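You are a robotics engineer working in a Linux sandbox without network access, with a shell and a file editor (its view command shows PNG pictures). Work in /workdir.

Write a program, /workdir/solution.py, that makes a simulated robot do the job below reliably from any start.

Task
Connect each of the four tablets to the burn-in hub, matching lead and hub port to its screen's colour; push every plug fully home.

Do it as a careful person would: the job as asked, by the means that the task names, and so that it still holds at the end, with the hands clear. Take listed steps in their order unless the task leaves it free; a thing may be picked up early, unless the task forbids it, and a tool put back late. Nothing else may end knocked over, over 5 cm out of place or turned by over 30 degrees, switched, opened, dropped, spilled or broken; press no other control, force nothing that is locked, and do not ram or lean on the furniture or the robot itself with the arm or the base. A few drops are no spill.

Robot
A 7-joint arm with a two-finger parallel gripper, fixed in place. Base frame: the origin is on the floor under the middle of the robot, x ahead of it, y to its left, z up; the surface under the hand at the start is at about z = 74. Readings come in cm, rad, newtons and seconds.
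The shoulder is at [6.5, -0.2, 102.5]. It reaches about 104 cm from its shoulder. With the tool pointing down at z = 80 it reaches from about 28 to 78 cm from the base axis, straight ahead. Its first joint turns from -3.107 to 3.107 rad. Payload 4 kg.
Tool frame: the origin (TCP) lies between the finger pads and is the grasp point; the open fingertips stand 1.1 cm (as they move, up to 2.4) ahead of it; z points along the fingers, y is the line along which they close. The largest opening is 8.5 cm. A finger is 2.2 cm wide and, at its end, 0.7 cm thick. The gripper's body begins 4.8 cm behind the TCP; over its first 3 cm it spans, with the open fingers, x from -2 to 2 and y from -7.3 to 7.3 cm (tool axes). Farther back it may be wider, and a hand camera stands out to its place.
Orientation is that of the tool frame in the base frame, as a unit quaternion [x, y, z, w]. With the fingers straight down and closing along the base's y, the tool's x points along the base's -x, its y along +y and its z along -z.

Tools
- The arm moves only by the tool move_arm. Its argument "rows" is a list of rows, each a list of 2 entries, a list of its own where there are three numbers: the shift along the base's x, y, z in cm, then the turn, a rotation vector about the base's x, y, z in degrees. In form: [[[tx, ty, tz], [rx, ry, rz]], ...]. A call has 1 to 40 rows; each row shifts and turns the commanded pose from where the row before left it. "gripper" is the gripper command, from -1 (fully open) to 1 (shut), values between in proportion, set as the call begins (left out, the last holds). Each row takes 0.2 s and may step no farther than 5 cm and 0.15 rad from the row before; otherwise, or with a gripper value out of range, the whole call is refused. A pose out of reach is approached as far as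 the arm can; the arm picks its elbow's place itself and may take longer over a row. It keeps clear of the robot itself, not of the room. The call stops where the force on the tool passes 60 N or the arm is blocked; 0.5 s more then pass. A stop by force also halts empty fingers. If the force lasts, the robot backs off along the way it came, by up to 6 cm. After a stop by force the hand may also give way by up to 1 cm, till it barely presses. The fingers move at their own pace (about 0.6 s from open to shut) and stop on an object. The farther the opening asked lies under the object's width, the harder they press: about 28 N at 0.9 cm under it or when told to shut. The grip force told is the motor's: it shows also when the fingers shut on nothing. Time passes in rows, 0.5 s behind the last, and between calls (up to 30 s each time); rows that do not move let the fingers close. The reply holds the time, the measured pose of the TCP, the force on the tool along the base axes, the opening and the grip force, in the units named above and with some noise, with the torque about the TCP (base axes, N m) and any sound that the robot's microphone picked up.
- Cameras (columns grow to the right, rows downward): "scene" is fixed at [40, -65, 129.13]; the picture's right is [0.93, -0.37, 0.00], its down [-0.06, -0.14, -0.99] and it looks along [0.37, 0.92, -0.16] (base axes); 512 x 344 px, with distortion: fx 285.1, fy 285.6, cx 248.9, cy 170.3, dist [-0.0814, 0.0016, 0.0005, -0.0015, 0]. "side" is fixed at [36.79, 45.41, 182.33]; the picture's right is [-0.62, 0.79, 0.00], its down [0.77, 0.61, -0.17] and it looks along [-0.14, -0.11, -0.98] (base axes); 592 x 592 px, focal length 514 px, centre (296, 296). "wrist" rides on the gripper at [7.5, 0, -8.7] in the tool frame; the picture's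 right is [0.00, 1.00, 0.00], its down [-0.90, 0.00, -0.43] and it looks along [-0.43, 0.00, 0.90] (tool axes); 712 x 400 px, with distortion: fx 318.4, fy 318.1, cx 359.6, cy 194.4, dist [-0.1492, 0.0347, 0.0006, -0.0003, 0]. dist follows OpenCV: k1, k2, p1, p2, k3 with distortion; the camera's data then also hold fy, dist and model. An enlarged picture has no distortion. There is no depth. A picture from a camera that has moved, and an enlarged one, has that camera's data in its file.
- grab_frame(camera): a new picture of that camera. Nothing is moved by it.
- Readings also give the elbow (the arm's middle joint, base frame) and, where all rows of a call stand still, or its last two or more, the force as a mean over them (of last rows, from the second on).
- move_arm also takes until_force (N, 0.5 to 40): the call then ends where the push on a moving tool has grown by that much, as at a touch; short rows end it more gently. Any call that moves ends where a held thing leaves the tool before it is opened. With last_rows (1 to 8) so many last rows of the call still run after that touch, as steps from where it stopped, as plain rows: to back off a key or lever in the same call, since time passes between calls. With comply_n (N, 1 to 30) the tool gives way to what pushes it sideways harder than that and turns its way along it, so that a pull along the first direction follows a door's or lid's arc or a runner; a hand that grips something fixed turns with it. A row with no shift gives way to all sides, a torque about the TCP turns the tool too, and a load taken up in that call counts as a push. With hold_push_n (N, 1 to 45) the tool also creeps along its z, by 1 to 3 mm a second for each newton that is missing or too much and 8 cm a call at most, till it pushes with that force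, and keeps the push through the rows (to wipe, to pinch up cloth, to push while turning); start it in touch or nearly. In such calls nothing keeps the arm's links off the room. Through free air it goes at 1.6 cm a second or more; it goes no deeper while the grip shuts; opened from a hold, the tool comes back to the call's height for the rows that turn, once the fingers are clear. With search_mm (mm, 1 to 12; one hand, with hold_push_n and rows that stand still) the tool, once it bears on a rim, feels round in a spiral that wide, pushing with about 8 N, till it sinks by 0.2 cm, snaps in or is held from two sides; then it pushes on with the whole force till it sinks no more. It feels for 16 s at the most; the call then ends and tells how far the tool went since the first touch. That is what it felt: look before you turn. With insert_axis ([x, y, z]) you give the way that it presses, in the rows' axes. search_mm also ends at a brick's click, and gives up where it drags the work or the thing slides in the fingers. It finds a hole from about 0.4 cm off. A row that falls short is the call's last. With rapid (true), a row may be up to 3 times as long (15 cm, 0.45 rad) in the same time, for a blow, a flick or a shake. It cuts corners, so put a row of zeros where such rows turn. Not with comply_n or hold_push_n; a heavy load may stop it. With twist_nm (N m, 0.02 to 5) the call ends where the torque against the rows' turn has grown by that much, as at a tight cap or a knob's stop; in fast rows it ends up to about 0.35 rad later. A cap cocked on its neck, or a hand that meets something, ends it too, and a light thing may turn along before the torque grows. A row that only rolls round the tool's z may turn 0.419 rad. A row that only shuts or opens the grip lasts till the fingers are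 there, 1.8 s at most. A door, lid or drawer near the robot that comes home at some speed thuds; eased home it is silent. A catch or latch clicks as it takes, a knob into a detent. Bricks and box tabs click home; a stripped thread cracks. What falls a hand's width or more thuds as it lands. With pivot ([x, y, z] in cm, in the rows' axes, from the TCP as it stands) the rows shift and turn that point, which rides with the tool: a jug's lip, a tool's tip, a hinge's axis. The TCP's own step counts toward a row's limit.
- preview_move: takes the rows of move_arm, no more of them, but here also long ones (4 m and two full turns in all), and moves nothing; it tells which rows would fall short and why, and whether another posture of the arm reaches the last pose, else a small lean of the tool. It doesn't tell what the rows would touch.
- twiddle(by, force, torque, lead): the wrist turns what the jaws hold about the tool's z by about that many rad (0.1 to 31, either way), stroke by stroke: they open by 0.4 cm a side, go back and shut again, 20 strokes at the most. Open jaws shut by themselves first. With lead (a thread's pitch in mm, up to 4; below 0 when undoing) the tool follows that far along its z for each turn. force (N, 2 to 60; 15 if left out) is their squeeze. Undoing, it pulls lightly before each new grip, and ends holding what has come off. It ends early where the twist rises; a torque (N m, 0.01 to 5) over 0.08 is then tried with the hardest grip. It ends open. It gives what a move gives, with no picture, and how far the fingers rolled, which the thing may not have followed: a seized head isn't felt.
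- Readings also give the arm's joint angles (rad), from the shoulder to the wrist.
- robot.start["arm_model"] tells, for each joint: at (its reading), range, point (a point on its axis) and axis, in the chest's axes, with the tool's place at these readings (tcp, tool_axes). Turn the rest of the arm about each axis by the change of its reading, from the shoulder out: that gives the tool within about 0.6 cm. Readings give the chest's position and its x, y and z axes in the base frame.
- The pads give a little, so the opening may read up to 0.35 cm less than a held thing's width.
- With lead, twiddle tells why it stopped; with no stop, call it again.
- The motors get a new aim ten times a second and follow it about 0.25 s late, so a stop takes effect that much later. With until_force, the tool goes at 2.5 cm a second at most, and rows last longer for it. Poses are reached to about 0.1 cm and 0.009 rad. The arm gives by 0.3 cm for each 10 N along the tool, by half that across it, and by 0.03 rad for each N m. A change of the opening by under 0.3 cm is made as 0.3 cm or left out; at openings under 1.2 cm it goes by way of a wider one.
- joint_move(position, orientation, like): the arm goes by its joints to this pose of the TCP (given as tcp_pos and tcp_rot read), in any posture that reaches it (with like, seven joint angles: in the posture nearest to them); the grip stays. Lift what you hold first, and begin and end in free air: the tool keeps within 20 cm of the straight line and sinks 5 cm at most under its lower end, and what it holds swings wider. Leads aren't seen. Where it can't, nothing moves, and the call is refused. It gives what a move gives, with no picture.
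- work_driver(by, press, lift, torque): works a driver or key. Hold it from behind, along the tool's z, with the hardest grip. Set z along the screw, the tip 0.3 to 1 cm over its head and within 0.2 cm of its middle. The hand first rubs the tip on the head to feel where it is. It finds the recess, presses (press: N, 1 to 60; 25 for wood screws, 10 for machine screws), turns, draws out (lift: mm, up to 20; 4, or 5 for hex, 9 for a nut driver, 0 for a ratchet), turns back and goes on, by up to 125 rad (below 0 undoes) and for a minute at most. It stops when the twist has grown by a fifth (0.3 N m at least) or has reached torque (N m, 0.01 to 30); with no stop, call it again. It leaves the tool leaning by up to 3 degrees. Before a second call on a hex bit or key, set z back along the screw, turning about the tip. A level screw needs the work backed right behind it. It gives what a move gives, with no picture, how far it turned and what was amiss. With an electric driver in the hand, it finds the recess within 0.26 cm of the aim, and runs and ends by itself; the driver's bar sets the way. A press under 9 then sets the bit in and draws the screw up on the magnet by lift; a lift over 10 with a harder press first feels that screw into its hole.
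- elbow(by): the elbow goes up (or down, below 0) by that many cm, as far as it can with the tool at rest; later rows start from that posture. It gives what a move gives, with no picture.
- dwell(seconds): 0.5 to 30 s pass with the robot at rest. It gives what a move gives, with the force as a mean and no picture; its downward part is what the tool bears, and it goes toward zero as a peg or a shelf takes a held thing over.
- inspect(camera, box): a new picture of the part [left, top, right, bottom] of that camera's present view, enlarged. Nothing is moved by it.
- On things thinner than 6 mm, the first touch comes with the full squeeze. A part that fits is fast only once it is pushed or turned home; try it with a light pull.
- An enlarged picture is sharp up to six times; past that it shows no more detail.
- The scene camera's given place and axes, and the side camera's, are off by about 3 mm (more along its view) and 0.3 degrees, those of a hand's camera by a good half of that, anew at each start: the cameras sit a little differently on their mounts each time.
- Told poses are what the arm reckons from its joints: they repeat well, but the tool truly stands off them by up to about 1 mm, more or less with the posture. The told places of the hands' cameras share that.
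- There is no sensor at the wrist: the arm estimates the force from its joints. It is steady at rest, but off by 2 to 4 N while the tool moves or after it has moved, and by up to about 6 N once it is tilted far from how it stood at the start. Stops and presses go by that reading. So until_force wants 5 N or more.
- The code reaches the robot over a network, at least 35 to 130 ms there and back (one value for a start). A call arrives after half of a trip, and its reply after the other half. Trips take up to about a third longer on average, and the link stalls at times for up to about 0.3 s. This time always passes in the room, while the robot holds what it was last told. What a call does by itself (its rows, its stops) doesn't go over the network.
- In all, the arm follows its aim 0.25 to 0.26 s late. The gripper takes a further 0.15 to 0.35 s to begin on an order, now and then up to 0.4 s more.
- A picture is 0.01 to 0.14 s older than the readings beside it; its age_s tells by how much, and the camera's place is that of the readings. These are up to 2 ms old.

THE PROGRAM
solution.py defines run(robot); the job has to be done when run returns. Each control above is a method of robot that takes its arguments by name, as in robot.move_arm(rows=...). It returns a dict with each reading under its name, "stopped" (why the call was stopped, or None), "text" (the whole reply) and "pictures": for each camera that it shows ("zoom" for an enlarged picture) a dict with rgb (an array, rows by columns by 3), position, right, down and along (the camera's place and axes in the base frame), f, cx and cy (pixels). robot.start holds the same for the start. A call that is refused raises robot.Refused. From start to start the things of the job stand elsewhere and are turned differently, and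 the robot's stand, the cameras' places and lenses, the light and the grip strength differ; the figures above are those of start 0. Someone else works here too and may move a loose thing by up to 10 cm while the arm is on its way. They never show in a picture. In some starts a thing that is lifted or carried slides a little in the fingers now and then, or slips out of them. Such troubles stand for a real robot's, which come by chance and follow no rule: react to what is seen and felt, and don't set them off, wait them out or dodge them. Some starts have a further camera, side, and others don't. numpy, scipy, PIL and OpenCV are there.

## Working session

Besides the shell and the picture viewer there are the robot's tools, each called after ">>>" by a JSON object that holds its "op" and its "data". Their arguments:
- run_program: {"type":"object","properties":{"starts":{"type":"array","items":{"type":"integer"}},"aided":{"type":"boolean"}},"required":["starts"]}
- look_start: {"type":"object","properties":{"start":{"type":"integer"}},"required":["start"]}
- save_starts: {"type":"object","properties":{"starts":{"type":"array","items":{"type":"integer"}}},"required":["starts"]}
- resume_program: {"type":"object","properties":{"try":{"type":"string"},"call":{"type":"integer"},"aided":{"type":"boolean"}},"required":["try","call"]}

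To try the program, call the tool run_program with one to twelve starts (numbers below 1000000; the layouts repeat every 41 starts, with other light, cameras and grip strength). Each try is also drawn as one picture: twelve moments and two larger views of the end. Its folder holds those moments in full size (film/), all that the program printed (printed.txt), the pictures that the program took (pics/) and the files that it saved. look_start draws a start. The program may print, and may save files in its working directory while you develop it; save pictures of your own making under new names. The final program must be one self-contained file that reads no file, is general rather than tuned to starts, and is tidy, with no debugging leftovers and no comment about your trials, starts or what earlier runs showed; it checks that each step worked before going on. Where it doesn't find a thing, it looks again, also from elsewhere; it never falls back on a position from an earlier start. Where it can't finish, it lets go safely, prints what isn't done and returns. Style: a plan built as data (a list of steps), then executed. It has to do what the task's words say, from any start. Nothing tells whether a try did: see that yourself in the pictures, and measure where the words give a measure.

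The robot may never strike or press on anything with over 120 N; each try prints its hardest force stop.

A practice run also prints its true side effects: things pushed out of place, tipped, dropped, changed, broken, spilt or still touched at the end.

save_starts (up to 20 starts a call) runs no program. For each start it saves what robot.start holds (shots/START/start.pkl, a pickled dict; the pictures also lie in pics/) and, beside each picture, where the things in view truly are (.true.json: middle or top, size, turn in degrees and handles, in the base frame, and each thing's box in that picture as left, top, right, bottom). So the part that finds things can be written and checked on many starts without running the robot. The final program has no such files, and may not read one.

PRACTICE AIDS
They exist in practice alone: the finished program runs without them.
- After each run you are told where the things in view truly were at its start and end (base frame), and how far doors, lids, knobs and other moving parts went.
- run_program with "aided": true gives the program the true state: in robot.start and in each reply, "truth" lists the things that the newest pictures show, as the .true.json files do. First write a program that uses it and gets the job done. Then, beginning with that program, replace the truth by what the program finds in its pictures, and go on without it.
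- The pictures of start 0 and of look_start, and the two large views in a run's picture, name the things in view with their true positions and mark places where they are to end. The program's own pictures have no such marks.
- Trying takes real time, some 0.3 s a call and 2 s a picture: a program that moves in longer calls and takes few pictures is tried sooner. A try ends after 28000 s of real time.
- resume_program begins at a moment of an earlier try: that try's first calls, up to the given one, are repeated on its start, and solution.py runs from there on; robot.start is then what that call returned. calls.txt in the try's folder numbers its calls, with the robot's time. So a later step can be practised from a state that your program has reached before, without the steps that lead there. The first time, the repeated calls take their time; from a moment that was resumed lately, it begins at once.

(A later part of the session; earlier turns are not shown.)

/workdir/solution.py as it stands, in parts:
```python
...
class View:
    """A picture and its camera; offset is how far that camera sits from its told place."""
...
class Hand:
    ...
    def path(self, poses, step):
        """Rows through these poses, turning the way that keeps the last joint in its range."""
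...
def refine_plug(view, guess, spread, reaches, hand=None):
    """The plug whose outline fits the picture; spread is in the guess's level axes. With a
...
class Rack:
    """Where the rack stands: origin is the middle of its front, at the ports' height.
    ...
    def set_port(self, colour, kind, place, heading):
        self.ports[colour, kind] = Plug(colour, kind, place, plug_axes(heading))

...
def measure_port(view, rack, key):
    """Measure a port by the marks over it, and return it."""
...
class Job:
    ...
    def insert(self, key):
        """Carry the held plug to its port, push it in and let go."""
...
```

>>> {"op": "run_program", "data": {"starts": [312,313,314,315,316,317,318,319,320,321,322,323]}}

```text
start 312: the program ran to its end; ended at 542 s after 452 calls; force stops 0; side effects: none; picture: runs/033_start312/film.png
truly, at the start (base frame, cm): red lead middle [30.8, 25.2, 74.2]; wide red plug middle [45.9, 29.3, 74.4], turned -41.0 degrees; small red plug middle [35.0, 40.4, 74.4], turned -45.0 degrees; green lead middle [6.1, 42.1, 73.6]; wide green plug middle [21.8, 42.5, 74.4], turned -59.0 degrees; small green plug middle [13.7, 55.8, 74.4], turned -58.0 degrees; blue lead middle [51.7, 16.0, 74.2]; wide blue plug middle [56.3, 31.1, 74.4], turned -46.0 degrees; small blue plug middle [66.9, 19.7, 74.4], turned -47.0 degrees; yellow lead middle [45.2, 15.8, 74.3]; wide yellow plug middle [42.9, 31.1, 74.4], turned -25.0 degrees; small yellow plug middle [57.2, 26.1, 74.4], turned -20.0 degrees
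truly, at the end (base frame, cm): red lead middle [31.5, 45.3, 75.2]; wide red plug middle [47.6, 45.3, 77.1], turned -45.0 degrees; small red plug middle [27.7, 65.2, 77.1], turned -45.0 degrees; green lead middle [36.6, 37.4, 75.3]; wide green plug middle [52.7, 40.3, 77.1], turned -45.0 degrees; small green plug middle [39.0, 53.9, 77.1], turned -45.0 degrees; blue lead middle [46.4, 28.5, 75.2]; wide blue plug middle [50.1, 42.8, 77.1], turned -45.0 degrees; small blue plug middle [63.8, 29.2, 77.1], turned -45.0 degrees; yellow lead middle [56.2, 19.2, 75.3]; wide yellow plug middle [55.2, 37.7, 77.1], turned -45.0 degrees; small yellow plug middle [75.1, 17.9, 77.1], turned -45.0 degrees; burn-in hub middle [56.2, 46.4, 77.1], turned -45.0 degrees
All eight plugs are home.

start 313: the program ran to its end; ended at 514 s after 432 calls; force stops 0; side effects: none; picture: runs/033_start313/film.png
truly, at the start (base frame, cm): red lead middle [30.9, 19.4, 74.3]; wide red plug middle [45.7, 23.7, 74.4], turned -41.0 degrees; small red plug middle [34.8, 34.9, 74.4], turned -43.0 degrees; green lead middle [9.1, 33.1, 73.7]; wide green plug middle [21.7, 42.4, 74.4], turned -23.0 degrees; small green plug middle [7.4, 48.7, 74.4], turned -24.0 degrees; blue lead middle [43.6, -1.1, 73.7]; wide blue plug middle [42.2, 14.5, 74.5], turned -25.0 degrees; small blue plug middle [56.4, 7.9, 74.4], turned -25.0 degrees; yellow lead middle [42.8, 13.6, 74.2]; wide yellow plug middle [41.6, 29.2, 74.4], turned -27.0 degrees; small yellow plug middle [55.8, 22.7, 74.4], turned -26.0 degrees; green screen tablet middle [44.4, 59.3, 77.1], turned -45.0 degrees; burn-in hub middle [52.7, 42.8, 77.1], turned -45.0 degrees; red screen tablet middle [33.1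, 70.6, 77.1], turned -45.0 degrees
truly, at the end (base frame, cm): red lead middle [27.6, 41.9, 75.2]; wide red plug middle [44.0, 41.8, 77.1], turned -45.0 degrees; small red plug middle [24.2, 61.7, 77.1], turned -44.0 degrees; green lead middle [31.0, 37.0, 75.4]; wide green plug middle [49.1, 36.7, 77.1], turned -45.0 degrees; small green plug middle [35.5, 50.3, 77.1], turned -45.0 degrees; blue lead middle [43.1, 24.0, 75.2]; wide blue plug middle [46.6, 39.3, 77.1], turned -45.0 degrees; small blue plug middle [60.3, 25.6, 77.1], turned -45.0 degrees; yellow lead middle [52.7, 15.7, 75.2]; wide yellow plug middle [51.7, 34.2, 77.1], turned -45.0 degrees; small yellow plug middle [71.6, 14.3, 77.1], turned -46.0 degrees; burn-in hub middle [52.7, 42.8, 77.1], turned -45.0 degrees
All eight plugs are home.

start 314: the program ran to its end; ended at 477 s after 396 calls; force stops 0; side effects: none; picture: runs/033_start314/film.png
truly, at the start (base frame, cm): red lead middle [24.4, 38.9, 74.2]; wide red plug middle [39.5, 34.6, 74.4], turned -76.0 degrees; small red plug middle [35.7, 49.7, 74.4], turned -76.0 degrees; green lead middle [4.6, 48.4, 74.1]; wide green plug middle [19.3, 54.1, 74.4], turned -39.0 degrees; small green plug middle [7.2, 63.9, 74.4], turned -39.0 degrees; blue lead middle [50.0, 2.1, 74.1]; wide blue plug middle [45.2, 17.1, 74.4], turned -12.0 degrees; small blue plug middle [60.4, 13.9, 74.4], turned -12.0 degrees; yellow lead middle [30.5, 29.8, 74.3]; wide yellow plug middle [41.6, 40.9, 74.4], turned -75.0 degrees; small yellow plug middle [45.8, 25.9, 74.4], turned -75.0 degrees; burn-in hub middle [49.1, 53.4, 77.1], turned -45.0 degrees
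truly, at the end (base frame, cm): red lead middle [23.7, 52.5, 75.2]; wide red plug middle [40.5, 52.4, 77.1], turned -45.0 degrees; small red plug middle [20.7, 72.3, 77.1], turned -44.0 degrees; green lead middle [27.3, 48.0, 75.3]; wide green plug middle [45.6, 47.3, 77.1], turned -45.0 degrees; small green plug middle [32.0, 61.0, 77.1], turned -45.0 degrees; blue lead middle [40.3, 33.7, 75.4]; wide blue plug middle [43.1, 49.8, 77.1], turned -45.0 degrees; small blue plug middle [56.7, 36.2, 77.1], turned -45.0 degrees; yellow lead middle [49.3, 26.2, 75.2]; wide yellow plug middle [48.1, 44.8, 77.1], turned -44.0 degrees; small yellow plug middle [68.0, 24.9, 77.1], turned -45.0 degrees; burn-in hub middle [49.2, 53.4, 77.1], turned -45.0 degrees
All eight plugs are home.

start 315: the program ran to its end; ended at 452 s after 382 calls; force stops 0; side effects: none; picture: runs/033_start315/film.png
truly, at the start (base frame, cm): red lead middle [23.0, 35.8, 74.2]; wide red plug middle [38.7, 35.5, 74.4], turned -61.0 degrees; small red plug middle [31.2, 49.2, 74.4], turned -61.0 degrees; green lead middle [6.3, 54.3, 74.2]; wide green plug middle [22.0, 52.2, 74.4], turned -68.0 degrees; small green plug middle [16.1, 66.6, 74.4], turned -68.0 degrees; blue lead middle [56.9, 5.1, 74.2]; wide blue plug middle [60.6, 20.4, 74.4], turned -43.0 degrees; small blue plug middle [72.0, 9.7, 74.4], turned -43.0 degrees; yellow lead middle [42.7, 19.9, 74.2]; wide yellow plug middle [46.0, 35.3, 74.4], turned -42.0 degrees; small yellow plug middle [57.6, 24.9, 74.4], turned -42.0 degrees
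truly, at the end (base frame, cm): red lead middle [26.2, 49.4, 75.2]; wide red plug middle [44.0, 48.9, 77.1], turned -45.0 degrees; small red plug middle [24.2, 68.7, 77.1], turned -44.0 degrees; green lead middle [31.1, 44.4, 75.4]; wide green plug middle [49.1, 43.8, 77.1], turned -45.0 degrees; small green plug middle [35.5, 57.4, 77.1], turned -45.0 degrees; blue lead middle [46.7, 28.6, 75.4]; wide blue plug middle [46.6, 46.3, 77.1], turned -45.0 degrees; small blue plug middle [60.2, 32.7, 77.1], turned -45.0 degrees; yellow lead middle [52.2, 23.6, 75.2]; wide yellow plug middle [51.7, 41.2, 77.1], turned -45.0 degrees; small yellow plug middle [71.6, 21.4, 77.1], turned -46.0 degrees; burn-in hub middle [52.7, 49.9, 77.1], turned -45.0 degrees
A try to connect the wide blue plug failed: it slipped out of the fingers.
All eight plugs are home.

start 316: the program ran to its end; ended at 472 s after 414 calls; force stops 0; side effects: none; picture: runs/033_start316/film.png
truly, at the start (base frame, cm): red lead middle [29.0, 6.6, 74.2]; wide red plug middle [42.5, -1.5, 74.4], turned -91.0 degrees; small red plug middle [42.8, 14.1, 74.4], turned -91.0 degrees; green lead middle [32.0, 34.4, 74.2]; wide green plug middle [41.5, 21.8, 74.4], turned -114.0 degrees; small green plug middle [47.7, 36.1, 74.4], turned -113.0 degrees; blue lead middle [25.7, -14.2, 73.9]; wide blue plug middle [39.5, -6.6, 74.4], turned -91.0 degrees; small blue plug middle [39.2, -22.2, 74.4], turned -91.0 degrees; yellow lead middle [33.7, 15.4, 74.3]; wide yellow plug middle [49.5, 16.3, 74.4], turned -117.0 degrees; small yellow plug middle [42.4, 2.3, 74.4], turned -117.0 degrees; burn-in hub middle [62.5, 8.0, 77.1], turned -90.0 degrees; green screen tablet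 middle [68.3, 25.5, 77.1], turned -90.0 degrees; blue screen tablet middle [68.3, -9.5, 77.1], turned -90.0 degrees; red screen tablet middle [68.3, 41.5, 77.1], turned -90.0 degrees
truly, at the end (base frame, cm): red lead middle [44.3, 24.8, 75.2]; wide red plug middle [55.7, 13.4, 77.1], turned -90.0 degrees; small red plug middle [55.7, 41.5, 77.1], turned -90.0 degrees; green lead middle [43.4, 18.3, 75.3]; wide green plug middle [55.7, 6.2, 77.1], turned -91.0 degrees; small green plug middle [55.7, 25.5, 77.1], turned -90.0 degrees; blue lead middle [42.3, 0.5, 75.4]; wide blue plug middle [55.7, 9.8, 77.1], turned -90.0 degrees; small blue plug middle [55.7, -9.5, 77.1], turned -90.0 degrees; yellow lead middle [43.4, -11.1, 75.2]; wide yellow plug middle [55.7, 2.6, 77.1], turned -90.0 degrees; small yellow plug middle [55.7, -25.5, 77.1], turned -90.0 degrees; burn-in hub middle [62.6, 8.0, 77.1], turned -90.0 degrees
All eight plugs are home.

start 317: the program ran to its end; ended at 538 s after 459 calls; force stops 0; side effects: none; picture: runs/033_start317/film.png
truly, at the start (base frame, cm): red lead middle [30.0, 40.7, 74.3]; wide red plug middle [43.0, 49.6, 74.4], turned -26.0 degrees; small red plug middle [28.9, 56.4, 74.4], turned -26.0 degrees; green lead middle [10.5, 56.8, 74.2]; wide green plug middle [26.1, 58.7, 74.4], turned -53.0 degrees; small green plug middle [16.7, 71.2, 74.4], turned -53.0 degrees; blue lead middle [39.9, 15.3, 73.5]; wide blue plug middle [49.8, 27.3, 74.4], turned -70.0 degrees; small blue plug middle [55.3, 12.7, 74.4], turned -69.0 degrees; yellow lead middle [30.5, 31.7, 74.2]; wide yellow plug middle [35.6, 46.6, 74.4], turned -48.0 degrees; small yellow plug middle [45.9, 34.9, 74.4],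 turned -48.0 degrees
truly, at the end (base frame, cm): red lead middle [33.1, 52.6, 75.2]; wide red plug middle [47.6, 52.4, 77.1], turned -44.0 degrees; small red plug middle [27.7, 72.3, 77.1], turned -44.0 degrees; green lead middle [36.3, 44.7, 75.4]; wide green plug middle [52.7, 47.3, 77.1], turned -45.0 degrees; small green plug middle [39.0, 61.0, 77.1], turned -45.0 degrees; blue lead middle [48.1, 33.2, 75.0]; wide blue plug middle [50.1, 49.9, 77.1], turned -45.0 degrees; small blue plug middle [63.8, 36.2, 77.1], turned -45.0 degrees; yellow lead middle [55.9, 33.9, 75.8]; wide yellow plug middle [55.2, 44.8, 77.1], turned -46.0 degrees; small yellow plug middle [75.1, 24.9, 77.1], turned -46.0 degrees; burn-in hub middle [56.2, 53.4, 77.1], turned -45.0 degrees
All eight plugs are home.

start 318: the program ran to its end; ended at 426 s after 388 calls; force stops 0; side effects: none; picture: runs/033_start318/film.png
truly, at the start (base frame, cm): red lead middle [23.6, 36.1, 74.2]; wide red plug middle [39.1, 38.6, 74.4], turned -51.0 degrees; small red plug middle [29.3, 50.7, 74.4], turned -51.0 degrees; green lead middle [6.3, 49.8, 74.2]; wide green plug middle [20.7, 56.1, 74.4], turned -37.0 degrees; small green plug middle [8.2, 65.4, 74.4], turned -37.0 degrees; blue lead middle [34.0, 13.4, 74.2]; wide blue plug middle [44.3, 25.3, 74.4], turned -67.0 degrees; small blue plug middle [49.6, 10.6, 74.4], turned -70.0 degrees; yellow lead middle [35.0, 18.1, 74.2]; wide yellow plug middle [41.6, 32.0, 74.4], turned -54.0 degrees; small yellow plug middle [51.0, 19.5, 74.4], turned -57.0 degrees; burn-in hub middle [49.1, 46.3, 77.1], turned -45.0 degrees; green screen tablet middle [40.8, 62.8, 77.1], turned -45.0 degrees
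truly, at the end (base frame, cm): red lead middle [22.7, 45.9, 75.2]; wide red plug middle [40.5, 45.3, 77.1], turned -45.0 degrees; small red plug middle [20.6, 65.2, 77.1], turned -45.0 degrees; green lead middle [27.8, 40.4, 75.5]; wide green plug middle [45.6, 40.2, 77.1], turned -45.0 degrees; small green plug middle [32.0, 53.9, 77.1], turned -45.0 degrees; blue lead middle [40.0, 27.0, 75.2]; wide blue plug middle [43.1, 42.8, 77.1], turned -45.0 degrees; small blue plug middle [56.7, 29.2, 77.1], turned -45.0 degrees; yellow lead middle [49.3, 19.1, 75.2]; wide yellow plug middle [48.1, 37.7, 77.1], turned -45.0 degrees; small yellow plug middle [68.0, 17.9, 77.1], turned -45.0 degrees; burn-in hub middle [49.2, 46.4, 77.1], turned -45.0 degrees
All eight plugs are home.

start 319: the program ran to its end; ended at 535 s after 455 calls; force stops 0; side effects: none; picture: runs/033_start319/film.png
truly, at the start (base frame, cm): red lead middle [28.0, 33.7, 74.3]; wide red plug middle [40.9, 42.7, 74.4], turned -26.0 degrees; small red plug middle [26.9, 49.4, 74.4], turned -26.0 degrees; green lead middle [10.3, 48.3, 74.0]; wide green plug middle [23.6, 56.8, 74.4], turned -27.0 degrees; small green plug middle [9.7, 64.0, 74.4], turned -27.0 degrees; blue lead middle [42.0, 21.1, 74.4]; wide blue plug middle [54.1, 31.4, 74.4], turned -77.0 degrees; small blue plug middle [56.7, 16.1, 74.4], turned -79.0 degrees; yellow lead middle [35.5, 29.4, 74.2]; wide yellow plug middle [36.0, 45.3, 74.4], turned -31.0 degrees; small yellow plug middle [49.1, 36.9, 74.4], turned -31.0 degrees; burn-in hub middle [49.1, 60.5, 77.1], turned -45.0 degrees
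truly, at the end (base frame, cm): red lead middle [28.3, 59.7, 75.7]; wide red plug middle [40.5, 59.4, 77.1], turned -45.0 degrees; small red plug middle [20.7, 79.4, 77.1], turned -45.0 degrees; green lead middle [28.9, 52.2, 75.2]; wide green plug middle [45.6, 54.4, 77.1], turned -45.0 degrees; small green plug middle [32.0, 68.1, 77.1], turned -45.0 degrees; blue lead middle [41.0, 40.2, 75.1]; wide blue plug middle [43.0, 56.9, 77.1], turned -45.0 degrees; small blue plug middle [56.7, 43.3, 77.1], turned -45.0 degrees; yellow lead middle [49.0, 34.0, 75.3]; wide yellow plug middle [48.1, 51.8, 77.1], turned -45.0 degrees; small yellow plug middle [68.0, 32.0, 77.1], turned -45.0 degrees; burn-in hub middle [49.2, 60.5, 77.1], turned -45.0 degrees
All eight plugs are home.

start 320: the program ran to its end; ended at 591 s after 483 calls; force stops 0; side effects: none; picture: runs/033_start320/film.png
truly, at the start (base frame, cm): red lead middle [36.6, 5.5, 74.2]; wide red plug middle [50.8, -1.2, 74.4], turned -83.0 degrees; small red plug middle [49.6, 14.4, 74.4], turned -83.0 degrees; green lead middle [25.0, 18.4, 73.8]; wide green plug middle [37.2, 8.6, 74.5], turned -97.0 degrees; small green plug middle [39.7, 23.9, 74.4], turned -99.0 degrees; blue lead middle [29.8, -26.6, 74.2]; wide blue plug middle [41.6, -16.2, 74.4], turned -79.0 degrees; small blue plug middle [44.7, -31.5, 74.4], turned -79.0 degrees; yellow lead middle [35.5, -7.9, 74.3]; wide yellow plug middle [46.3, 3.2, 74.4], turned -77.0 degrees; small yellow plug middle [51.0, -11.7, 74.4], turned -75.0 degrees; red screen tablet middle [68.3, 31.5, 77.1], turned -90.0 degrees
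truly, at the end (base frame, cm): red lead middle [43.5, 16.7, 75.2]; wide red plug middle [55.7, 3.4, 77.1], turned -90.0 degrees; small red plug middle [55.7, 31.5, 77.1], turned -90.0 degrees; green lead middle [42.4, 5.2, 75.4]; wide green plug middle [55.7, -3.8, 77.1], turned -90.0 degrees; small green plug middle [55.7, 15.5, 77.1], turned -90.0 degrees; blue lead middle [43.4, -13.8, 75.4]; wide blue plug middle [55.7, -0.2, 77.1], turned -90.0 degrees; small blue plug middle [55.7, -19.5, 77.1], turned -90.0 degrees; yellow lead middle [43.8, -19.7, 75.2]; wide yellow plug middle [55.7, -7.4, 77.1], turned -90.0 degrees; small yellow plug middle [55.7, -35.5, 77.1], turned -90.0 degrees; burn-in hub middle [62.5, -2.0, 77.1], turned -90.0 degrees
All eight plugs are home.

start 321: the program ran to its end; ended at 479 s after 425 calls; force stops 0; side effects: none; picture: runs/033_start321/film.png
truly, at the start (base frame, cm): red lead middle [19.2, 39.4, 74.3]; wide red plug middle [34.8, 38.7, 74.4], turned -64.0 degrees; small red plug middle [27.9, 52.6, 74.4], turned -64.0 degrees; green lead middle [7.4, 46.9, 74.2]; wide green plug middle [22.9, 44.1, 74.4], turned -66.0 degrees; small green plug middle [17.7, 58.9, 74.4], turned -71.0 degrees; blue lead middle [39.2, 16.2, 74.2]; wide blue plug middle [43.8, 31.3, 74.4], turned -41.0 degrees; small blue plug middle [54.4, 20.0, 74.4], turned -46.0 degrees; yellow lead middle [43.4, 20.8, 74.2]; wide yellow plug middle [40.1, 35.7, 74.4], turned -26.0 degrees; small yellow plug middle [55.9, 31.5, 74.4], turned -22.0 degrees
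truly, at the end (base frame, cm): red lead middle [24.0, 52.4, 75.2]; wide red plug middle [40.5, 52.4, 77.1], turned -45.0 degrees; small red plug middle [20.7, 72.2, 77.1], turned -44.0 degrees; green lead middle [27.4, 47.6, 75.3]; wide green plug middle [45.6, 47.3, 77.1], turned -46.0 degrees; small green plug middle [31.9, 61.0, 77.1], turned -45.0 degrees; blue lead middle [40.3, 33.8, 75.2]; wide blue plug middle [43.0, 49.9, 77.1], turned -45.0 degrees; small blue plug middle [56.7, 36.2, 77.1], turned -45.0 degrees; yellow lead middle [49.2, 26.3, 75.2]; wide yellow plug middle [48.1, 44.8, 77.1], turned -45.0 degrees; small yellow plug middle [68.0, 24.9, 77.1], turned -45.0 degrees; burn-in hub middle [49.2, 53.4, 77.1], turned -45.0 degrees
All eight plugs are home.

start 322: the program ran to its end; ended at 488 s after 428 calls; force stops 0; side effects: none; picture: runs/033_start322/film.png
truly, at the start (base frame, cm): red lead middle [12.2, 48.0, 74.3]; wide red plug middle [28.2, 46.3, 74.5], turned -68.0 degrees; small red plug middle [21.4, 60.2, 74.4], turned -66.0 degrees; green lead middle [1.3, 56.7, 74.3]; wide green plug middle [11.9, 67.4, 74.4], turned -10.0 degrees; small green plug middle [-2.9, 72.6, 74.4], turned -13.0 degrees; blue lead middle [40.6, 17.8, 74.2]; wide blue plug middle [45.0, 33.0, 74.4], turned -46.0 degrees; small blue plug middle [55.9, 21.8, 74.4], turned -46.0 degrees; yellow lead middle [28.8, 39.2, 74.2]; wide yellow plug middle [31.8, 54.5, 74.4], turned -45.0 degrees; small yellow plug middle [43.6, 44.6, 74.4], turned -41.0 degrees
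truly, at the end (base frame, cm): red lead middle [15.3, 60.4, 75.0]; wide red plug middle [33.4, 59.4, 77.1], turned -45.0 degrees; small red plug middle [13.6, 79.3, 77.1], turned -45.0 degrees; green lead middle [21.7, 52.4, 75.4]; wide green plug middle [38.5, 54.4, 77.1], turned -45.0 degrees; small green plug middle [24.9, 68.1, 77.1], turned -45.0 degrees; blue lead middle [37.0, 38.5, 75.3]; wide blue plug middle [36.0, 56.9, 77.1], turned -44.0 degrees; small blue plug middle [49.6, 43.3, 77.1], turned -45.0 degrees; yellow lead middle [41.4, 34.5, 75.2]; wide yellow plug middle [41.1, 51.8, 77.1], turned -45.0 degrees; small yellow plug middle [61.0, 32.0, 77.1], turned -46.0 degrees; burn-in hub middle [42.1, 60.5, 77.1], turned -45.0 degrees
All eight plugs are home.

start 323: the program ran to its end; ended at 479 s after 414 calls; force stops 0; side effects: none; picture: runs/033_start323/film.png
truly, at the start (base frame, cm): red lead middle [19.7, 38.1, 74.2]; wide red plug middle [35.4, 37.5, 74.4], turned -63.0 degrees; small red plug middle [28.2, 51.3, 74.4], turned -63.0 degrees; green lead middle [-5.1, 57.7, 74.1]; wide green plug middle [10.2, 54.2, 74.4], turned -73.0 degrees; small green plug middle [5.6, 69.1, 74.4], turned -73.0 degrees; blue lead middle [37.5, 22.6, 74.2]; wide blue plug middle [42.3, 37.6, 74.4], turned -48.0 degrees; small blue plug middle [52.9, 26.1, 74.4], turned -48.0 degrees; yellow lead middle [39.4, 27.9, 74.4]; wide yellow plug middle [40.1, 44.7, 74.4], turned -39.0 degrees; small yellow plug middle [52.2, 34.8, 74.4], turned -39.0 degrees; burn-in hub middle [45.6, 56.9, 77.1], turned -45.0 degrees
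truly, at the end (base frame, cm): red lead middle [18.5, 57.0, 75.2]; wide red plug middle [36.9, 56.0, 77.1], turned -45.0 degrees; small red plug middle [17.1, 75.8, 77.1], turned -44.0 degrees; green lead middle [25.9, 48.1, 75.4]; wide green plug middle [42.0, 50.9, 77.1], turned -45.0 degrees; small green plug middle [28.4, 64.5, 77.1], turned -45.0 degrees; blue lead middle [40.7, 34.9, 75.3]; wide blue plug middle [39.5, 53.4, 77.1], turned -44.0 degrees; small blue plug middle [53.2, 39.7, 77.1], turned -45.0 degrees; yellow lead middle [45.1, 30.6, 75.3]; wide yellow plug middle [44.6, 48.3, 77.1], turned -45.0 degrees; small yellow plug middle [64.5, 28.4, 77.1], turned -46.0 degrees; burn-in hub middle [45.6, 57.0, 77.1], turned -45.0 degrees
All eight plugs are home.
```

View /workdir/runs/033_start315/film.png

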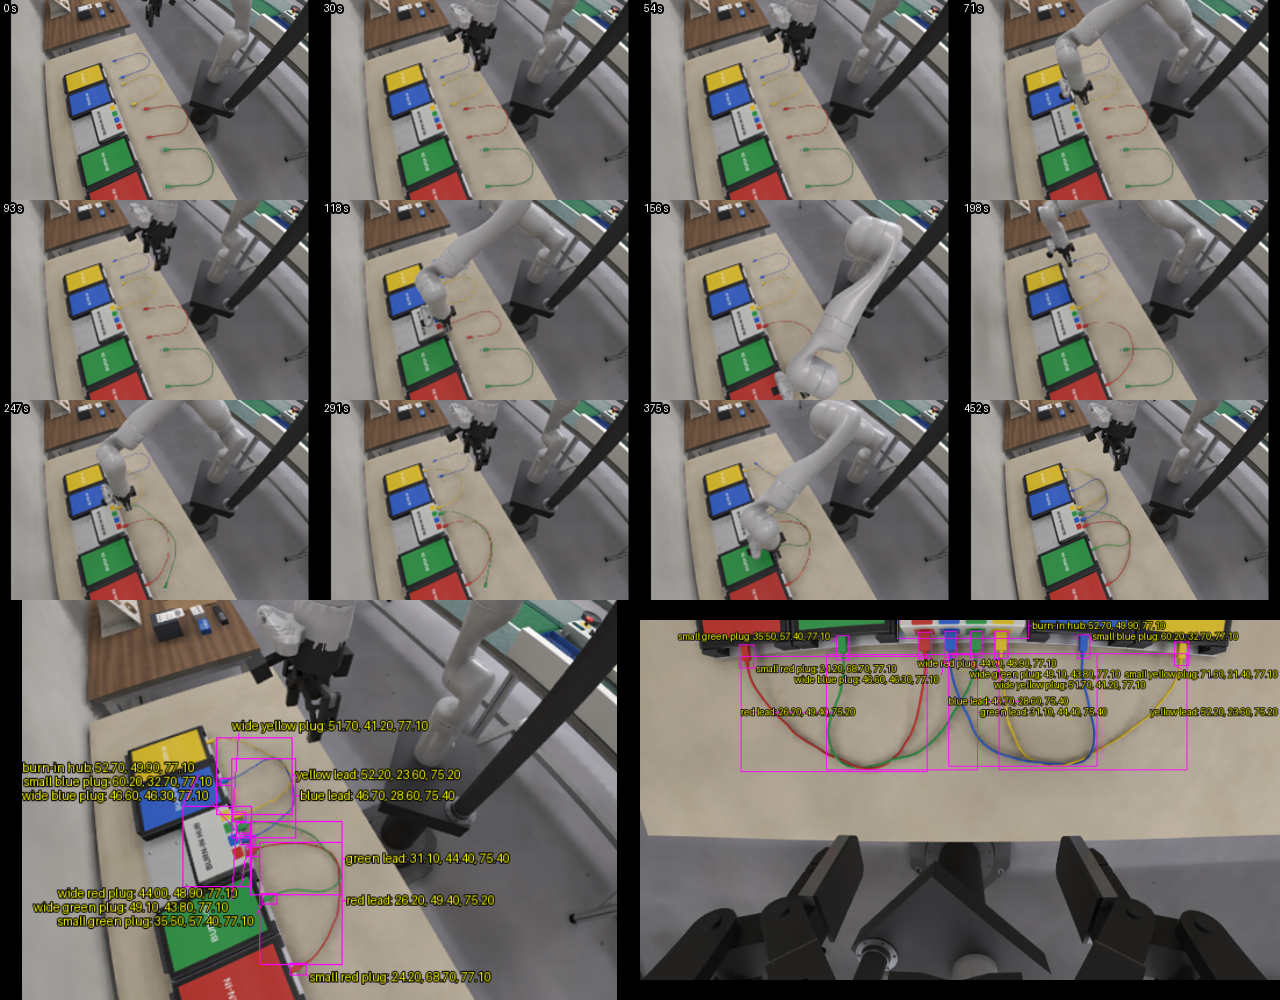

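>>> {"op": "run_program", "data": {"starts": [324,325,326,327,328,329,330,331,332,333,334,335]}}

```text
start 324: the program ran to its end; ended at 447 s after 406 calls; force stops 0; side effects: none; picture: runs/034_start324/film.png
truly, at the start (base frame, cm): red lead middle [35.0, 12.6, 74.4]; wide red plug middle [50.7, 10.1, 74.4], turned -66.0 degrees; small red plug middle [44.2, 24.4, 74.4], turned -66.0 degrees; green lead middle [24.0, 31.9, 73.5]; wide green plug middle [33.1, 19.3, 74.5], turned -114.0 degrees; small green plug middle [39.6, 33.3, 74.4], turned -114.0 degrees; blue lead middle [30.3, -26.3, 74.2]; wide blue plug middle [39.8, -13.7, 74.4], turned -67.0 degrees; small blue plug middle [46.0, -28.0, 74.4], turned -67.0 degrees; yellow lead middle [34.0, 13.2, 74.2]; wide yellow plug middle [49.0, 17.9, 74.4], turned -102.0 degrees; small yellow plug middle [45.7, 2.7, 74.4], turned -102.0 degrees; blue screen tablet middle [68.3, -9.5, 77.1], turned -90.0 degrees; burn-in hub middle [62.5, 8.0, 77.1], turned -90.0 degrees; yellow screen tablet middle [68.3, -25.5, 77.1], turned -90.0 degrees
truly, at the end (base frame, cm): red lead middle [48.1, 21.7, 75.7]; wide red plug middle [55.7, 13.4, 77.1], turned -90.0 degrees; small red plug middle [55.7, 41.5, 77.1], turned -89.0 degrees; green lead middle [42.4, 15.3, 75.2]; wide green plug middle [55.7, 6.2, 77.1], turned -90.0 degrees; small green plug middle [55.7, 25.5, 77.1], turned -90.0 degrees; blue lead middle [42.3, 0.1, 75.3]; wide blue plug middle [55.7, 9.8, 77.1], turned -90.0 degrees; small blue plug middle [55.7, -9.5, 77.1], turned -90.0 degrees; yellow lead middle [46.0, -7.0, 75.2]; wide yellow plug middle [55.7, 2.6, 77.1], turned -91.0 degrees; small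 yellow plug middle [55.7, -25.5, 77.1], turned -91.0 degrees; burn-in hub middle [62.6, 8.0, 77.1], turned -90.0 degrees
All eight plugs are home.

start 325: the program ran to its end; ended at 465 s after 400 calls; force stops 0; side effects: none; picture: runs/034_start325/film.png
truly, at the start (base frame, cm): red lead middle [35.0, 17.6, 74.2]; wide red plug middle [45.8, 6.2, 74.4], turned -107.0 degrees; small red plug middle [50.3, 21.1, 74.4], turned -107.0 degrees; green lead middle [36.8, 34.2, 74.2]; wide green plug middle [51.6, 28.9, 74.4], turned -80.0 degrees; small green plug middle [48.8, 44.3, 74.4], turned -80.0 degrees; blue lead middle [37.3, -6.6, 74.2]; wide blue plug middle [52.2, -1.6, 74.4], turned -101.0 degrees; small blue plug middle [49.1, -16.9, 74.4], turned -101.0 degrees; yellow lead middle [40.9, 3.8, 74.3]; wide yellow plug middle [56.5, 6.3, 74.4], turned -111.0 degrees; small yellow plug middle [51.0, -8.3, 74.4], turned -111.0 degrees; yellow screen tablet middle [73.3, -20.5, 77.1], turned -90.0 degrees; blue screen tablet middle [73.3, -4.5, 77.1], turned -90.0 degrees; burn-in hub middle [67.5, 13.0, 77.1], turned -90.0 degrees
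truly, at the end (base frame, cm): red lead middle [49.1, 30.1, 75.2]; wide red plug middle [60.7, 18.4, 77.1], turned -90.0 degrees; small red plug middle [60.7, 46.5, 77.1], turned -90.0 degrees; green lead middle [48.0, 24.2, 75.4]; wide green plug middle [60.7, 11.2, 77.1], turned -91.0 degrees; small green plug middle [60.7, 30.5, 77.1], turned -90.0 degrees; blue lead middle [48.1, 1.6, 75.3]; wide blue plug middle [60.7, 14.8, 77.1], turned -90.0 degrees; small blue plug middle [60.7, -4.5, 77.1], turned -90.0 degrees; yellow lead middle [48.9, -4.5, 75.2]; wide yellow plug middle [60.7, 7.6, 77.1], turned -90.0 degrees; small yellow plug middle [60.7, -20.5, 77.1], turned -90.0 degrees; burn-in hub middle [67.6, 13.0, 77.1], turned -90.0 degrees
All eight plugs are home.

start 326: the program ran to its end; ended at 478 s after 405 calls; force stops 0; side effects: none; picture: runs/034_start326/film.png
truly, at the start (base frame, cm): red lead middle [25.5, 28.8, 74.3]; wide red plug middle [40.8, 25.0, 74.5], turned -72.0 degrees; small red plug middle [36.5, 40.2, 74.4], turned -73.0 degrees; green lead middle [1.8, 47.5, 74.2]; wide green plug middle [17.1, 51.0, 74.4], turned -47.0 degrees; small green plug middle [6.6, 62.5, 74.4], turned -47.0 degrees; blue lead middle [56.0, -2.7, 74.2]; wide blue plug middle [53.8, 12.8, 74.4], turned -22.0 degrees; small blue plug middle [68.3, 7.1, 74.4], turned -22.0 degrees; yellow lead middle [39.7, 14.7, 74.2]; wide yellow plug middle [39.5, 30.5, 74.4], turned -29.0 degrees; small yellow plug middle [53.2, 22.9, 74.4], turned -29.0 degrees
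truly, at the end (base frame, cm): red lead middle [22.6, 46.0, 75.1]; wide red plug middle [40.5, 45.3, 77.1], turned -45.0 degrees; small red plug middle [20.6, 65.2, 77.1], turned -44.0 degrees; green lead middle [27.7, 40.7, 75.4]; wide green plug middle [45.6, 40.2, 77.1], turned -45.0 degrees; small green plug middle [31.9, 53.9, 77.1], turned -45.0 degrees; blue lead middle [40.5, 26.4, 75.3]; wide blue plug middle [43.0, 42.8, 77.1], turned -45.0 degrees; small blue plug middle [56.7, 29.2, 77.1], turned -45.0 degrees; yellow lead middle [49.2, 19.3, 75.2]; wide yellow plug middle [48.1, 37.7, 77.1], turned -44.0 degrees; small yellow plug middle [68.0, 17.8, 77.1], turned -45.0 degrees; burn-in hub middle [49.2, 46.4, 77.1], turned -45.0 degrees
All eight plugs are home.

start 327: the program ran to its end; ended at 405 s after 370 calls; force stops 0; side effects: none; picture: runs/034_start327/film.png
truly, at the start (base frame, cm): red lead middle [35.6, 15.0, 74.2]; wide red plug middle [49.6, 7.9, 74.4], turned -87.0 degrees; small red plug middle [48.8, 23.4, 74.4], turned -87.0 degrees; green lead middle [34.5, 41.3, 74.2]; wide green plug middle [45.2, 29.8, 74.4], turned -107.0 degrees; small green plug middle [49.9, 44.6, 74.4], turned -107.0 degrees; blue lead middle [30.0, -22.3, 74.2]; wide blue plug middle [45.3, -22.2, 74.4], turned -121.0 degrees; small blue plug middle [38.4, -36.1, 74.4], turned -121.0 degrees; yellow lead middle [36.9, -8.8, 74.3]; wide yellow plug middle [50.8, -0.3, 74.4], turned -87.0 degrees; small yellow plug middle [50.3, -15.6, 74.4], turned -88.0 degrees; burn-in hub middle [62.5, 3.0, 77.1], turned -90.0 degrees; green screen tablet middle [68.3, 20.5, 77.1], turned -90.0 degrees; blue screen tablet middle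 [68.3, -14.5, 77.1], turned -90.0 degrees
truly, at the end (base frame, cm): red lead middle [43.5, 21.3, 75.2]; wide red plug middle [55.7, 8.4, 77.1], turned -90.0 degrees; small red plug middle [55.7, 36.5, 77.1], turned -89.0 degrees; green lead middle [43.3, 14.1, 75.5]; wide green plug middle [55.7, 1.2, 77.1], turned -90.0 degrees; small green plug middle [55.7, 20.5, 77.1], turned -90.0 degrees; blue lead middle [42.4, -4.5, 75.3]; wide blue plug middle [55.7, 4.8, 77.1], turned -90.0 degrees; small blue plug middle [55.7, -14.5, 77.1], turned -90.0 degrees; yellow lead middle [43.4, -16.1, 75.2]; wide yellow plug middle [55.7, -2.4, 77.1], turned -90.0 degrees; small yellow plug middle [55.7, -30.5, 77.1], turned -90.0 degrees; burn-in hub middle [62.6, 3.0, 77.1], turned -90.0 degrees
All eight plugs are home.

start 328: the program ran to its end; ended at 456 s after 383 calls; force stops 0; side effects: none; picture: runs/034_start328/film.png
truly, at the start (base frame, cm): red lead middle [18.6, 41.7, 74.3]; wide red plug middle [34.4, 43.4, 74.4], turned -58.0 degrees; small red plug middle [25.1, 55.9, 74.4], turned -55.0 degrees; green lead middle [-0.6, 61.0, 74.2]; wide green plug middle [15.0, 63.0, 74.4], turned -53.0 degrees; small green plug middle [5.6, 75.4, 74.4], turned -53.0 degrees; blue lead middle [43.8, 20.1, 74.2]; wide blue plug middle [52.1, 33.5, 74.4], turned -61.0 degrees; small blue plug middle [59.6, 19.8, 74.4], turned -61.0 degrees; yellow lead middle [23.4, 41.2, 74.2]; wide yellow plug middle [32.5, 54.2, 74.4], turned -64.0 degrees; small yellow plug middle [38.9, 39.9, 74.4], turned -64.0 degrees
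truly, at the end (base frame, cm): red lead middle [15.9, 59.9, 75.2]; wide red plug middle [33.4, 59.5, 77.1], turned -45.0 degrees; small red plug middle [13.5, 79.4, 77.1], turned -44.0 degrees; green lead middle [20.1, 55.6, 75.3]; wide green plug middle [38.5, 54.4, 77.1], turned -46.0 degrees; small green plug middle [24.9, 68.0, 77.1], turned -45.0 degrees; blue lead middle [36.1, 39.2, 75.5]; wide blue plug middle [36.0, 56.9, 77.1], turned -45.0 degrees; small blue plug middle [49.7, 43.3, 77.1], turned -45.0 degrees; yellow lead middle [41.5, 34.2, 75.2]; wide yellow plug middle [41.0, 51.9, 77.1], turned -45.0 degrees; small yellow plug middle [61.0, 32.0, 77.1], turned -46.0 degrees; burn-in hub middle [42.1, 60.5, 77.1], turned -45.0 degrees
All eight plugs are home.

start 329: the program ran to its end; ended at 478 s after 418 calls; force stops 0; side effects: none; picture: runs/034_start329/film.png
truly, at the start (base frame, cm): red lead middle [39.5, 27.8, 74.2]; wide red plug middle [55.0, 30.4, 74.4], turned -51.0 degrees; small red plug middle [45.1, 42.5, 74.4], turned -51.0 degrees; green lead middle [25.7, 46.3, 74.2]; wide green plug middle [41.3, 48.3, 74.4], turned -53.0 degrees; small green plug middle [31.9, 60.7, 74.4], turned -53.0 degrees; blue lead middle [63.2, 3.6, 74.2]; wide blue plug middle [64.3, 19.3, 74.4], turned -34.0 degrees; small blue plug middle [77.3, 10.7, 74.4], turned -34.0 degrees; yellow lead middle [42.8, 21.2, 74.3]; wide yellow plug middle [46.4, 36.4, 74.4], turned -41.0 degrees; small yellow plug middle [58.0, 26.0, 74.4], turned -41.0 degrees
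truly, at the end (base frame, cm): red lead middle [34.1, 49.0, 75.3]; wide red plug middle [51.1, 48.9, 77.1], turned -45.0 degrees; small red plug middle [31.3, 68.7, 77.1], turned -44.0 degrees; green lead middle [37.9, 44.6, 75.2]; wide green plug middle [56.2, 43.8, 77.1], turned -46.0 degrees; small green plug middle [42.6, 57.4, 77.1], turned -45.0 degrees; blue lead middle [54.0, 28.4, 75.5]; wide blue plug middle [53.7, 46.3, 77.1], turned -45.0 degrees; small blue plug middle [67.3, 32.7, 77.1], turned -45.0 degrees; yellow lead middle [59.3, 23.5, 75.2]; wide yellow plug middle [58.8, 41.2, 77.1], turned -45.0 degrees; small yellow plug middle [78.6, 21.4, 77.1], turned -45.0 degrees; burn-in hub middle [59.8, 49.9, 77.1], turned -45.0 degrees
All eight plugs are home.

start 330: the program ran to its end; ended at 605 s after 537 calls; force stops 0; side effects: none; picture: runs/034_start330/film.png
truly, at the start (base frame, cm): red lead middle [34.2, 6.8, 74.2]; wide red plug middle [49.8, 4.9, 74.4], turned -68.0 degrees; small red plug middle [43.7, 19.3, 74.4], turned -67.0 degrees; green lead middle [32.9, 34.3, 74.2]; wide green plug middle [45.7, 25.1, 74.4], turned -96.0 degrees; small green plug middle [47.3, 40.6, 74.4], turned -96.0 degrees; blue lead middle [35.2, -15.8, 74.3]; wide blue plug middle [50.4, -11.5, 74.4], turned -104.0 degrees; small blue plug middle [46.7, -26.6, 74.4], turned -104.0 degrees; yellow lead middle [34.0, -3.3, 74.4]; wide yellow plug middle [49.0, 0.2, 74.5], turned -104.0 degrees; small yellow plug middle [45.2, -14.5, 74.4], turned -106.0 degrees; burn-in hub middle [62.5, 3.0, 77.1], turned -90.0 degrees; blue screen tablet middle [68.3, -14.5, 77.1], turned -90.0 degrees
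truly, at the end (base frame, cm): red lead middle [43.9, 20.4, 75.2]; wide red plug middle [55.7, 8.4, 77.1], turned -90.0 degrees; small red plug middle [55.7, 36.5, 77.1], turned -89.0 degrees; green lead middle [43.5, 15.0, 75.4]; wide green plug middle [55.7, 1.2, 77.1], turned -91.0 degrees; small green plug middle [55.7, 20.5, 77.1], turned -90.0 degrees; blue lead middle [43.3, -1.4, 75.2]; wide blue plug middle [55.6, 4.8, 77.1], turned -92.0 degrees; small blue plug middle [55.7, -14.5, 77.1], turned -90.0 degrees; yellow lead middle [43.4, -15.9, 75.2]; wide yellow plug middle [55.7, -2.4, 77.1], turned -90.0 degrees; small yellow plug middle [55.7, -30.5, 77.1], turned -91.0 degrees; burn-in hub middle [62.6, 3.0, 77.1], turned -90.0 degrees
A try to connect the wide red plug failed: the arm fell short of its aim (stopped in row 15: the force on the tool changed by as much as was asked; the commanded pose now lies on the row's line, as far along as the tool got).
A try to connect the wide red plug failed: the fingers did not close on the cord alone.
All eight plugs are home.

start 331: the program ran to its end; ended at 468 s after 416 calls; force stops 0; side effects: none; picture: runs/034_start331/film.png
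truly, at the start (base frame, cm): red lead middle [15.8, 44.9, 74.2]; wide red plug middle [30.4, 41.6, 74.4], turned -78.0 degrees; small red plug middle [27.1, 56.8, 74.4], turned -78.0 degrees; green lead middle [-0.3, 56.5, 74.2]; wide green plug middle [15.2, 53.8, 74.4], turned -70.0 degrees; small green plug middle [9.9, 68.5, 74.4], turned -70.0 degrees; blue lead middle [37.4, 27.0, 74.4]; wide blue plug middle [49.4, 37.3, 74.4], turned -77.0 degrees; small blue plug middle [52.2, 21.9, 74.4], turned -79.0 degrees; yellow lead middle [36.6, 27.5, 74.2]; wide yellow plug middle [43.5, 42.4, 74.4], turned -57.0 degrees; small yellow plug middle [51.5, 29.0, 74.4], turned -57.0 degrees
truly, at the end (base frame, cm): red lead middle [22.4, 53.1, 75.2]; wide red plug middle [40.5, 52.4, 77.1], turned -45.0 degrees; small red plug middle [20.6, 72.3, 77.1], turned -45.0 degrees; green lead middle [29.4, 44.6, 75.3]; wide green plug middle [45.6, 47.3, 77.1], turned -45.0 degrees; small green plug middle [31.9, 61.0, 77.1], turned -45.0 degrees; blue lead middle [41.0, 33.1, 75.2]; wide blue plug middle [43.0, 49.9, 77.1], turned -45.0 degrees; small blue plug middle [56.7, 36.2, 77.1], turned -45.0 degrees; yellow lead middle [49.2, 26.6, 75.3]; wide yellow plug middle [48.1, 44.8, 77.1], turned -45.0 degrees; small yellow plug middle [68.0, 24.9, 77.1], turned -45.0 degrees; burn-in hub middle [49.2, 53.4, 77.1], turned -45.0 degrees
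All eight plugs are home.

start 332: the program ran to its end; ended at 464 s after 390 calls; force stops 0; side effects: none; picture: runs/034_start332/film.png
truly, at the start (base frame, cm): red lead middle [32.4, 35.7, 74.3]; wide red plug middle [48.7, 36.7, 74.4], turned -60.0 degrees; small red plug middle [39.2, 49.2, 74.4], turned -56.0 degrees; green lead middle [24.2, 46.6, 74.2]; wide green plug middle [38.0, 54.3, 74.4], turned -36.0 degrees; small green plug middle [24.6, 62.3, 74.4], turned -30.0 degrees; blue lead middle [61.7, 6.9, 74.2]; wide blue plug middle [61.3, 22.6, 74.4], turned -28.0 degrees; small blue plug middle [75.0, 15.3, 74.4], turned -28.0 degrees; yellow lead middle [34.9, 34.9, 74.3]; wide yellow plug middle [45.4, 48.8, 74.4], turned -62.0 degrees; small yellow plug middle [48.7, 32.8, 74.4], turned -59.0 degrees
truly, at the end (base frame, cm): red lead middle [33.8, 52.4, 75.2]; wide red plug middle [47.6, 52.4, 77.1], turned -43.0 degrees; small red plug middle [27.7, 72.2, 77.1], turned -44.0 degrees; green lead middle [35.4, 46.1, 75.2]; wide green plug middle [52.7, 47.3, 77.1], turned -45.0 degrees; small green plug middle [39.0, 61.0, 77.1], turned -45.0 degrees; blue lead middle [47.5, 33.6, 75.2]; wide blue plug middle [50.1, 49.8, 77.1], turned -44.0 degrees; small blue plug middle [63.8, 36.2, 77.1], turned -45.0 degrees; yellow lead middle [55.8, 33.6, 75.7]; wide yellow plug middle [55.2, 44.8, 77.1], turned -45.0 degrees; small yellow plug middle [75.1, 24.9, 77.1], turned -46.0 degrees; burn-in hub middle [56.2, 53.4, 77.1], turned -45.0 degrees
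All eight plugs are home.

start 333: the program ran to its end; ended at 417 s after 370 calls; force stops 0; side effects: none; picture: runs/034_start333/film.png
truly, at the start (base frame, cm): red lead middle [24.5, 46.0, 74.2]; wide red plug middle [39.8, 49.5, 74.4], turned -47.0 degrees; small red plug middle [29.4, 61.1, 74.4], turned -47.0 degrees; green lead middle [11.9, 56.5, 74.2]; wide green plug middle [23.9, 66.9, 74.4], turned -19.0 degrees; small green plug middle [9.1, 71.8, 74.4], turned -19.0 degrees; blue lead middle [58.4, 11.1, 74.2]; wide blue plug middle [58.1, 26.8, 74.4], turned -29.0 degrees; small blue plug middle [71.8, 19.3, 74.4], turned -29.0 degrees; yellow lead middle [26.7, 34.1, 74.2]; wide yellow plug middle [30.8, 49.3, 74.4], turned -45.0 degrees; small yellow plug middle [41.9, 38.3, 74.4], turned -45.0 degrees
truly, at the end (base frame, cm): red lead middle [26.2, 56.5, 75.2]; wide red plug middle [44.0, 56.0, 77.1], turned -45.0 degrees; small red plug middle [24.2, 75.8, 77.1], turned -44.0 degrees; green lead middle [31.2, 51.2, 75.5]; wide green plug middle [49.1, 50.8, 77.1], turned -45.0 degrees; small green plug middle [35.5, 64.5, 77.1], turned -45.0 degrees; blue lead middle [47.0, 35.5, 75.3]; wide blue plug middle [46.6, 53.4, 77.1], turned -45.0 degrees; small blue plug middle [60.2, 39.8, 77.1], turned -45.0 degrees; yellow lead middle [52.2, 30.6, 75.2]; wide yellow plug middle [51.7, 48.3, 77.1], turned -45.0 degrees; small yellow plug middle [71.6, 28.5, 77.1], turned -45.0 degrees; burn-in hub middle [52.7, 57.0, 77.1], turned -45.0 degrees
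All eight plugs are home.

start 334: the program ran to its end; ended at 427 s after 380 calls; force stops 0; side effects: none; picture: runs/034_start334/film.png
truly, at the start (base frame, cm): red lead middle [12.6, 46.4, 74.2]; wide red plug middle [28.3, 44.4, 74.4], turned -66.0 degrees; small red plug middle [22.1, 58.7, 74.4], turned -66.0 degrees; green lead middle [5.6, 48.8, 74.3]; wide green plug middle [21.5, 48.9, 74.4], turned -63.0 degrees; small green plug middle [13.5, 62.3, 74.4], turned -60.0 degrees; blue lead middle [35.4, 14.1, 74.2]; wide blue plug middle [40.1, 29.1, 74.4], turned -52.0 degrees; small blue plug middle [50.8, 17.6, 74.4], turned -49.0 degrees; yellow lead middle [28.4, 28.0, 74.3]; wide yellow plug middle [37.8, 42.3, 74.4], turned -61.0 degrees; small yellow plug middle [43.3, 25.5, 74.4], turned -59.0 degrees; burn-in hub middle [42.1, 53.4, 77.1], turned -45.0 degrees; green screen tablet middle [33.8, 69.9, 77.1], turned -45.0 degrees; blue screen tablet middle [58.5, 45.1, 77.1], turned -45.0 degrees
truly, at the end (base frame, cm): red lead middle [14.8, 53.6, 75.3]; wide red plug middle [33.4, 52.4, 77.1], turned -45.0 degrees; small red plug middle [13.5, 72.3, 77.1], turned -45.0 degrees; green lead middle [21.8, 45.3, 75.2]; wide green plug middle [38.5, 47.3, 77.1], turned -45.0 degrees; small green plug middle [24.9, 61.0, 77.1], turned -45.0 degrees; blue lead middle [36.4, 31.6, 75.3]; wide blue plug middle [36.0, 49.9, 77.1], turned -44.0 degrees; small blue plug middle [49.6, 36.2, 77.1], turned -45.0 degrees; yellow lead middle [41.1, 28.3, 75.3]; wide yellow plug middle [41.0, 44.8, 77.1], turned -45.0 degrees; small yellow plug middle [60.9, 24.9, 77.1], turned -46.0 degrees; burn-in hub middle [42.1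, 53.4, 77.1], turned -45.0 degrees
All eight plugs are home.

start 335: the program ran to its end; ended at 551 s after 457 calls; force stops 0; side effects: none; picture: runs/034_start335/film.png
truly, at the start (base frame, cm): red lead middle [27.7, 30.5, 74.3]; wide red plug middle [40.1, 40.9, 74.4], turned -24.0 degrees; small red plug middle [25.2, 45.6, 74.4], turned -19.0 degrees; green lead middle [-1.0, 68.1, 74.2]; wide green plug middle [14.7, 66.5, 74.4], turned -66.0 degrees; small green plug middle [8.4, 80.8, 74.4], turned -66.0 degrees; blue lead middle [39.8, 11.9, 74.0]; wide blue plug middle [35.5, 27.1, 74.5], turned -14.0 degrees; small blue plug middle [50.7, 23.2, 74.4], turned -15.0 degrees; yellow lead middle [29.5, 29.8, 74.2]; wide yellow plug middle [33.2, 45.1, 74.4], turned -43.0 degrees; small yellow plug middle [44.5, 34.4, 74.4], turned -43.0 degrees; burn-in hub middle [45.6, 56.9, 77.1], turned -45.0 degrees; green screen tablet middle [37.3, 73.4, 77.1], turned -45.0 degrees; red screen tablet middle [26.0, 84.7, 77.1], turned -45.0 degrees
truly, at the end (base frame, cm): red lead middle [19.2, 56.4, 75.2]; wide red plug middle [37.0, 55.9, 77.1], turned -45.0 degrees; small red plug middle [17.1, 75.8, 77.1], turned -44.0 degrees; green lead middle [24.0, 51.5, 75.5]; wide green plug middle [42.1, 50.8, 77.1], turned -45.0 degrees; small green plug middle [28.4, 64.5, 77.1], turned -45.0 degrees; blue lead middle [36.1, 38.1, 75.3]; wide blue plug middle [39.5, 53.4, 77.1], turned -45.0 degrees; small blue plug middle [53.2, 39.8, 77.1], turned -45.0 degrees; yellow lead middle [45.7, 29.8, 75.2]; wide yellow plug middle [44.6, 48.3, 77.1], turned -45.0 degrees; small yellow plug middle [64.5, 28.4, 77.1], turned -45.0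 degrees; burn-in hub middle [45.6, 57.0, 77.1], turned -45.0 degrees
All eight plugs are home.
```

```bash
cd /workdir; md5sum solution.py; ls runs/034_start330/pics | tail -36 | grep png | tr '\n' ' '; python - <<'EOF'
import sys,glob,json,cv2,numpy as np
sys.path.insert(0,'/workdir')
import importlib.util
spec=importlib.util.spec_from_file_location('sol','/workdir/solution.py'); S=importlib.util.module_from_spec(spec); sys.modules['sol']=S; spec.loader.exec_module(S)
np.set_printoptions(precision=3,suppress=True)
d='/workdir/runs/034_start330/pics/'
def load(f):
    p=json.load(open(f[:-4]+'.json')); p['rgb']=cv2.imread(f)[:,:,::-1].copy(); return S.View(p)
zs=sorted(glob.glob(d+'*_zoom.png'))[-8:]; ws=sorted(glob.glob(d+'*_wrist.png'))[-8:]
order=[('yellow',S.SMALL),('blue',S.SMALL),('yellow',S.WIDE),('green',S.WIDE),('blue',S.WIDE),('red',S.WIDE),('green',S.SMALL),('red',S.SMALL)]
rack=S.Rack(np.array([57.0,3,77.1]),0)
for c,y in dict(red=8.4,blue=4.8,green=1.2,yellow=-2.4).items(): rack.set_port(c,S.WIDE,np.array([57.0,y,77.1]),0)
for c,y in dict(red=36.5,blue=-14.5,green=20.5,yellow=-30.5).items(): rack.set_port(c,S.SMALL,np.array([56.85,y,77.1]),0)
ims=[]
for key,w,z in zip(order,ws,zs):
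    port=S.measure_port(load(w),rack,key); v=load(z)
    plug=S.refine_plug(v,port,[0.4,0.1,0.1,0.03,0.02,0.01],[1.0,0.4,0.15,0.1,0.08])
    print(key[0],key[1].name,(plug.place-port.place)@port.axes,round(np.degrees(plug.heading-port.heading),2),round(plug.quality,2))
    if key in (('blue',S.WIDE),('green',S.WIDE)): ims.append(v.rgb[:,:,::-1])
cv2.imwrite('/workdir/tmp/a.png',np.hstack(ims))
EOF
```

```text
92c87c0475936689ac0146ee0254484e  solution.py
558_wrist.png 559_zoom.png 561_wrist.png 562_zoom.png 564_wrist.png 565_zoom.png 567_wrist.png 568_zoom.png 570_wrist.png 571_zoom.png 574_wrist.png 575_zoom.png 577_wrist.png 578_zoom.png 580_wrist.png 581_zoom.png 583_wrist.png 584_zoom.png yellow small [ 0.003  0.003 -0.059] -0.39 1.0
blue small [ 0.01  -0.002  0.006] -0.41 1.0
yellow wide [-0.007  0.023 -0.018] 0.25 0.95
green wide [0.02  0.018 0.043] -0.55 0.91
blue wide [-0.054  0.04   0.045] -1.86 1.0
red wide [ 0.009  0.033 -0.013] 0.18 0.9
green small [0.015 0.022 0.013] -0.19 1.0
red small [ 0.01   0.011 -0.009] 0.53 1.0
```

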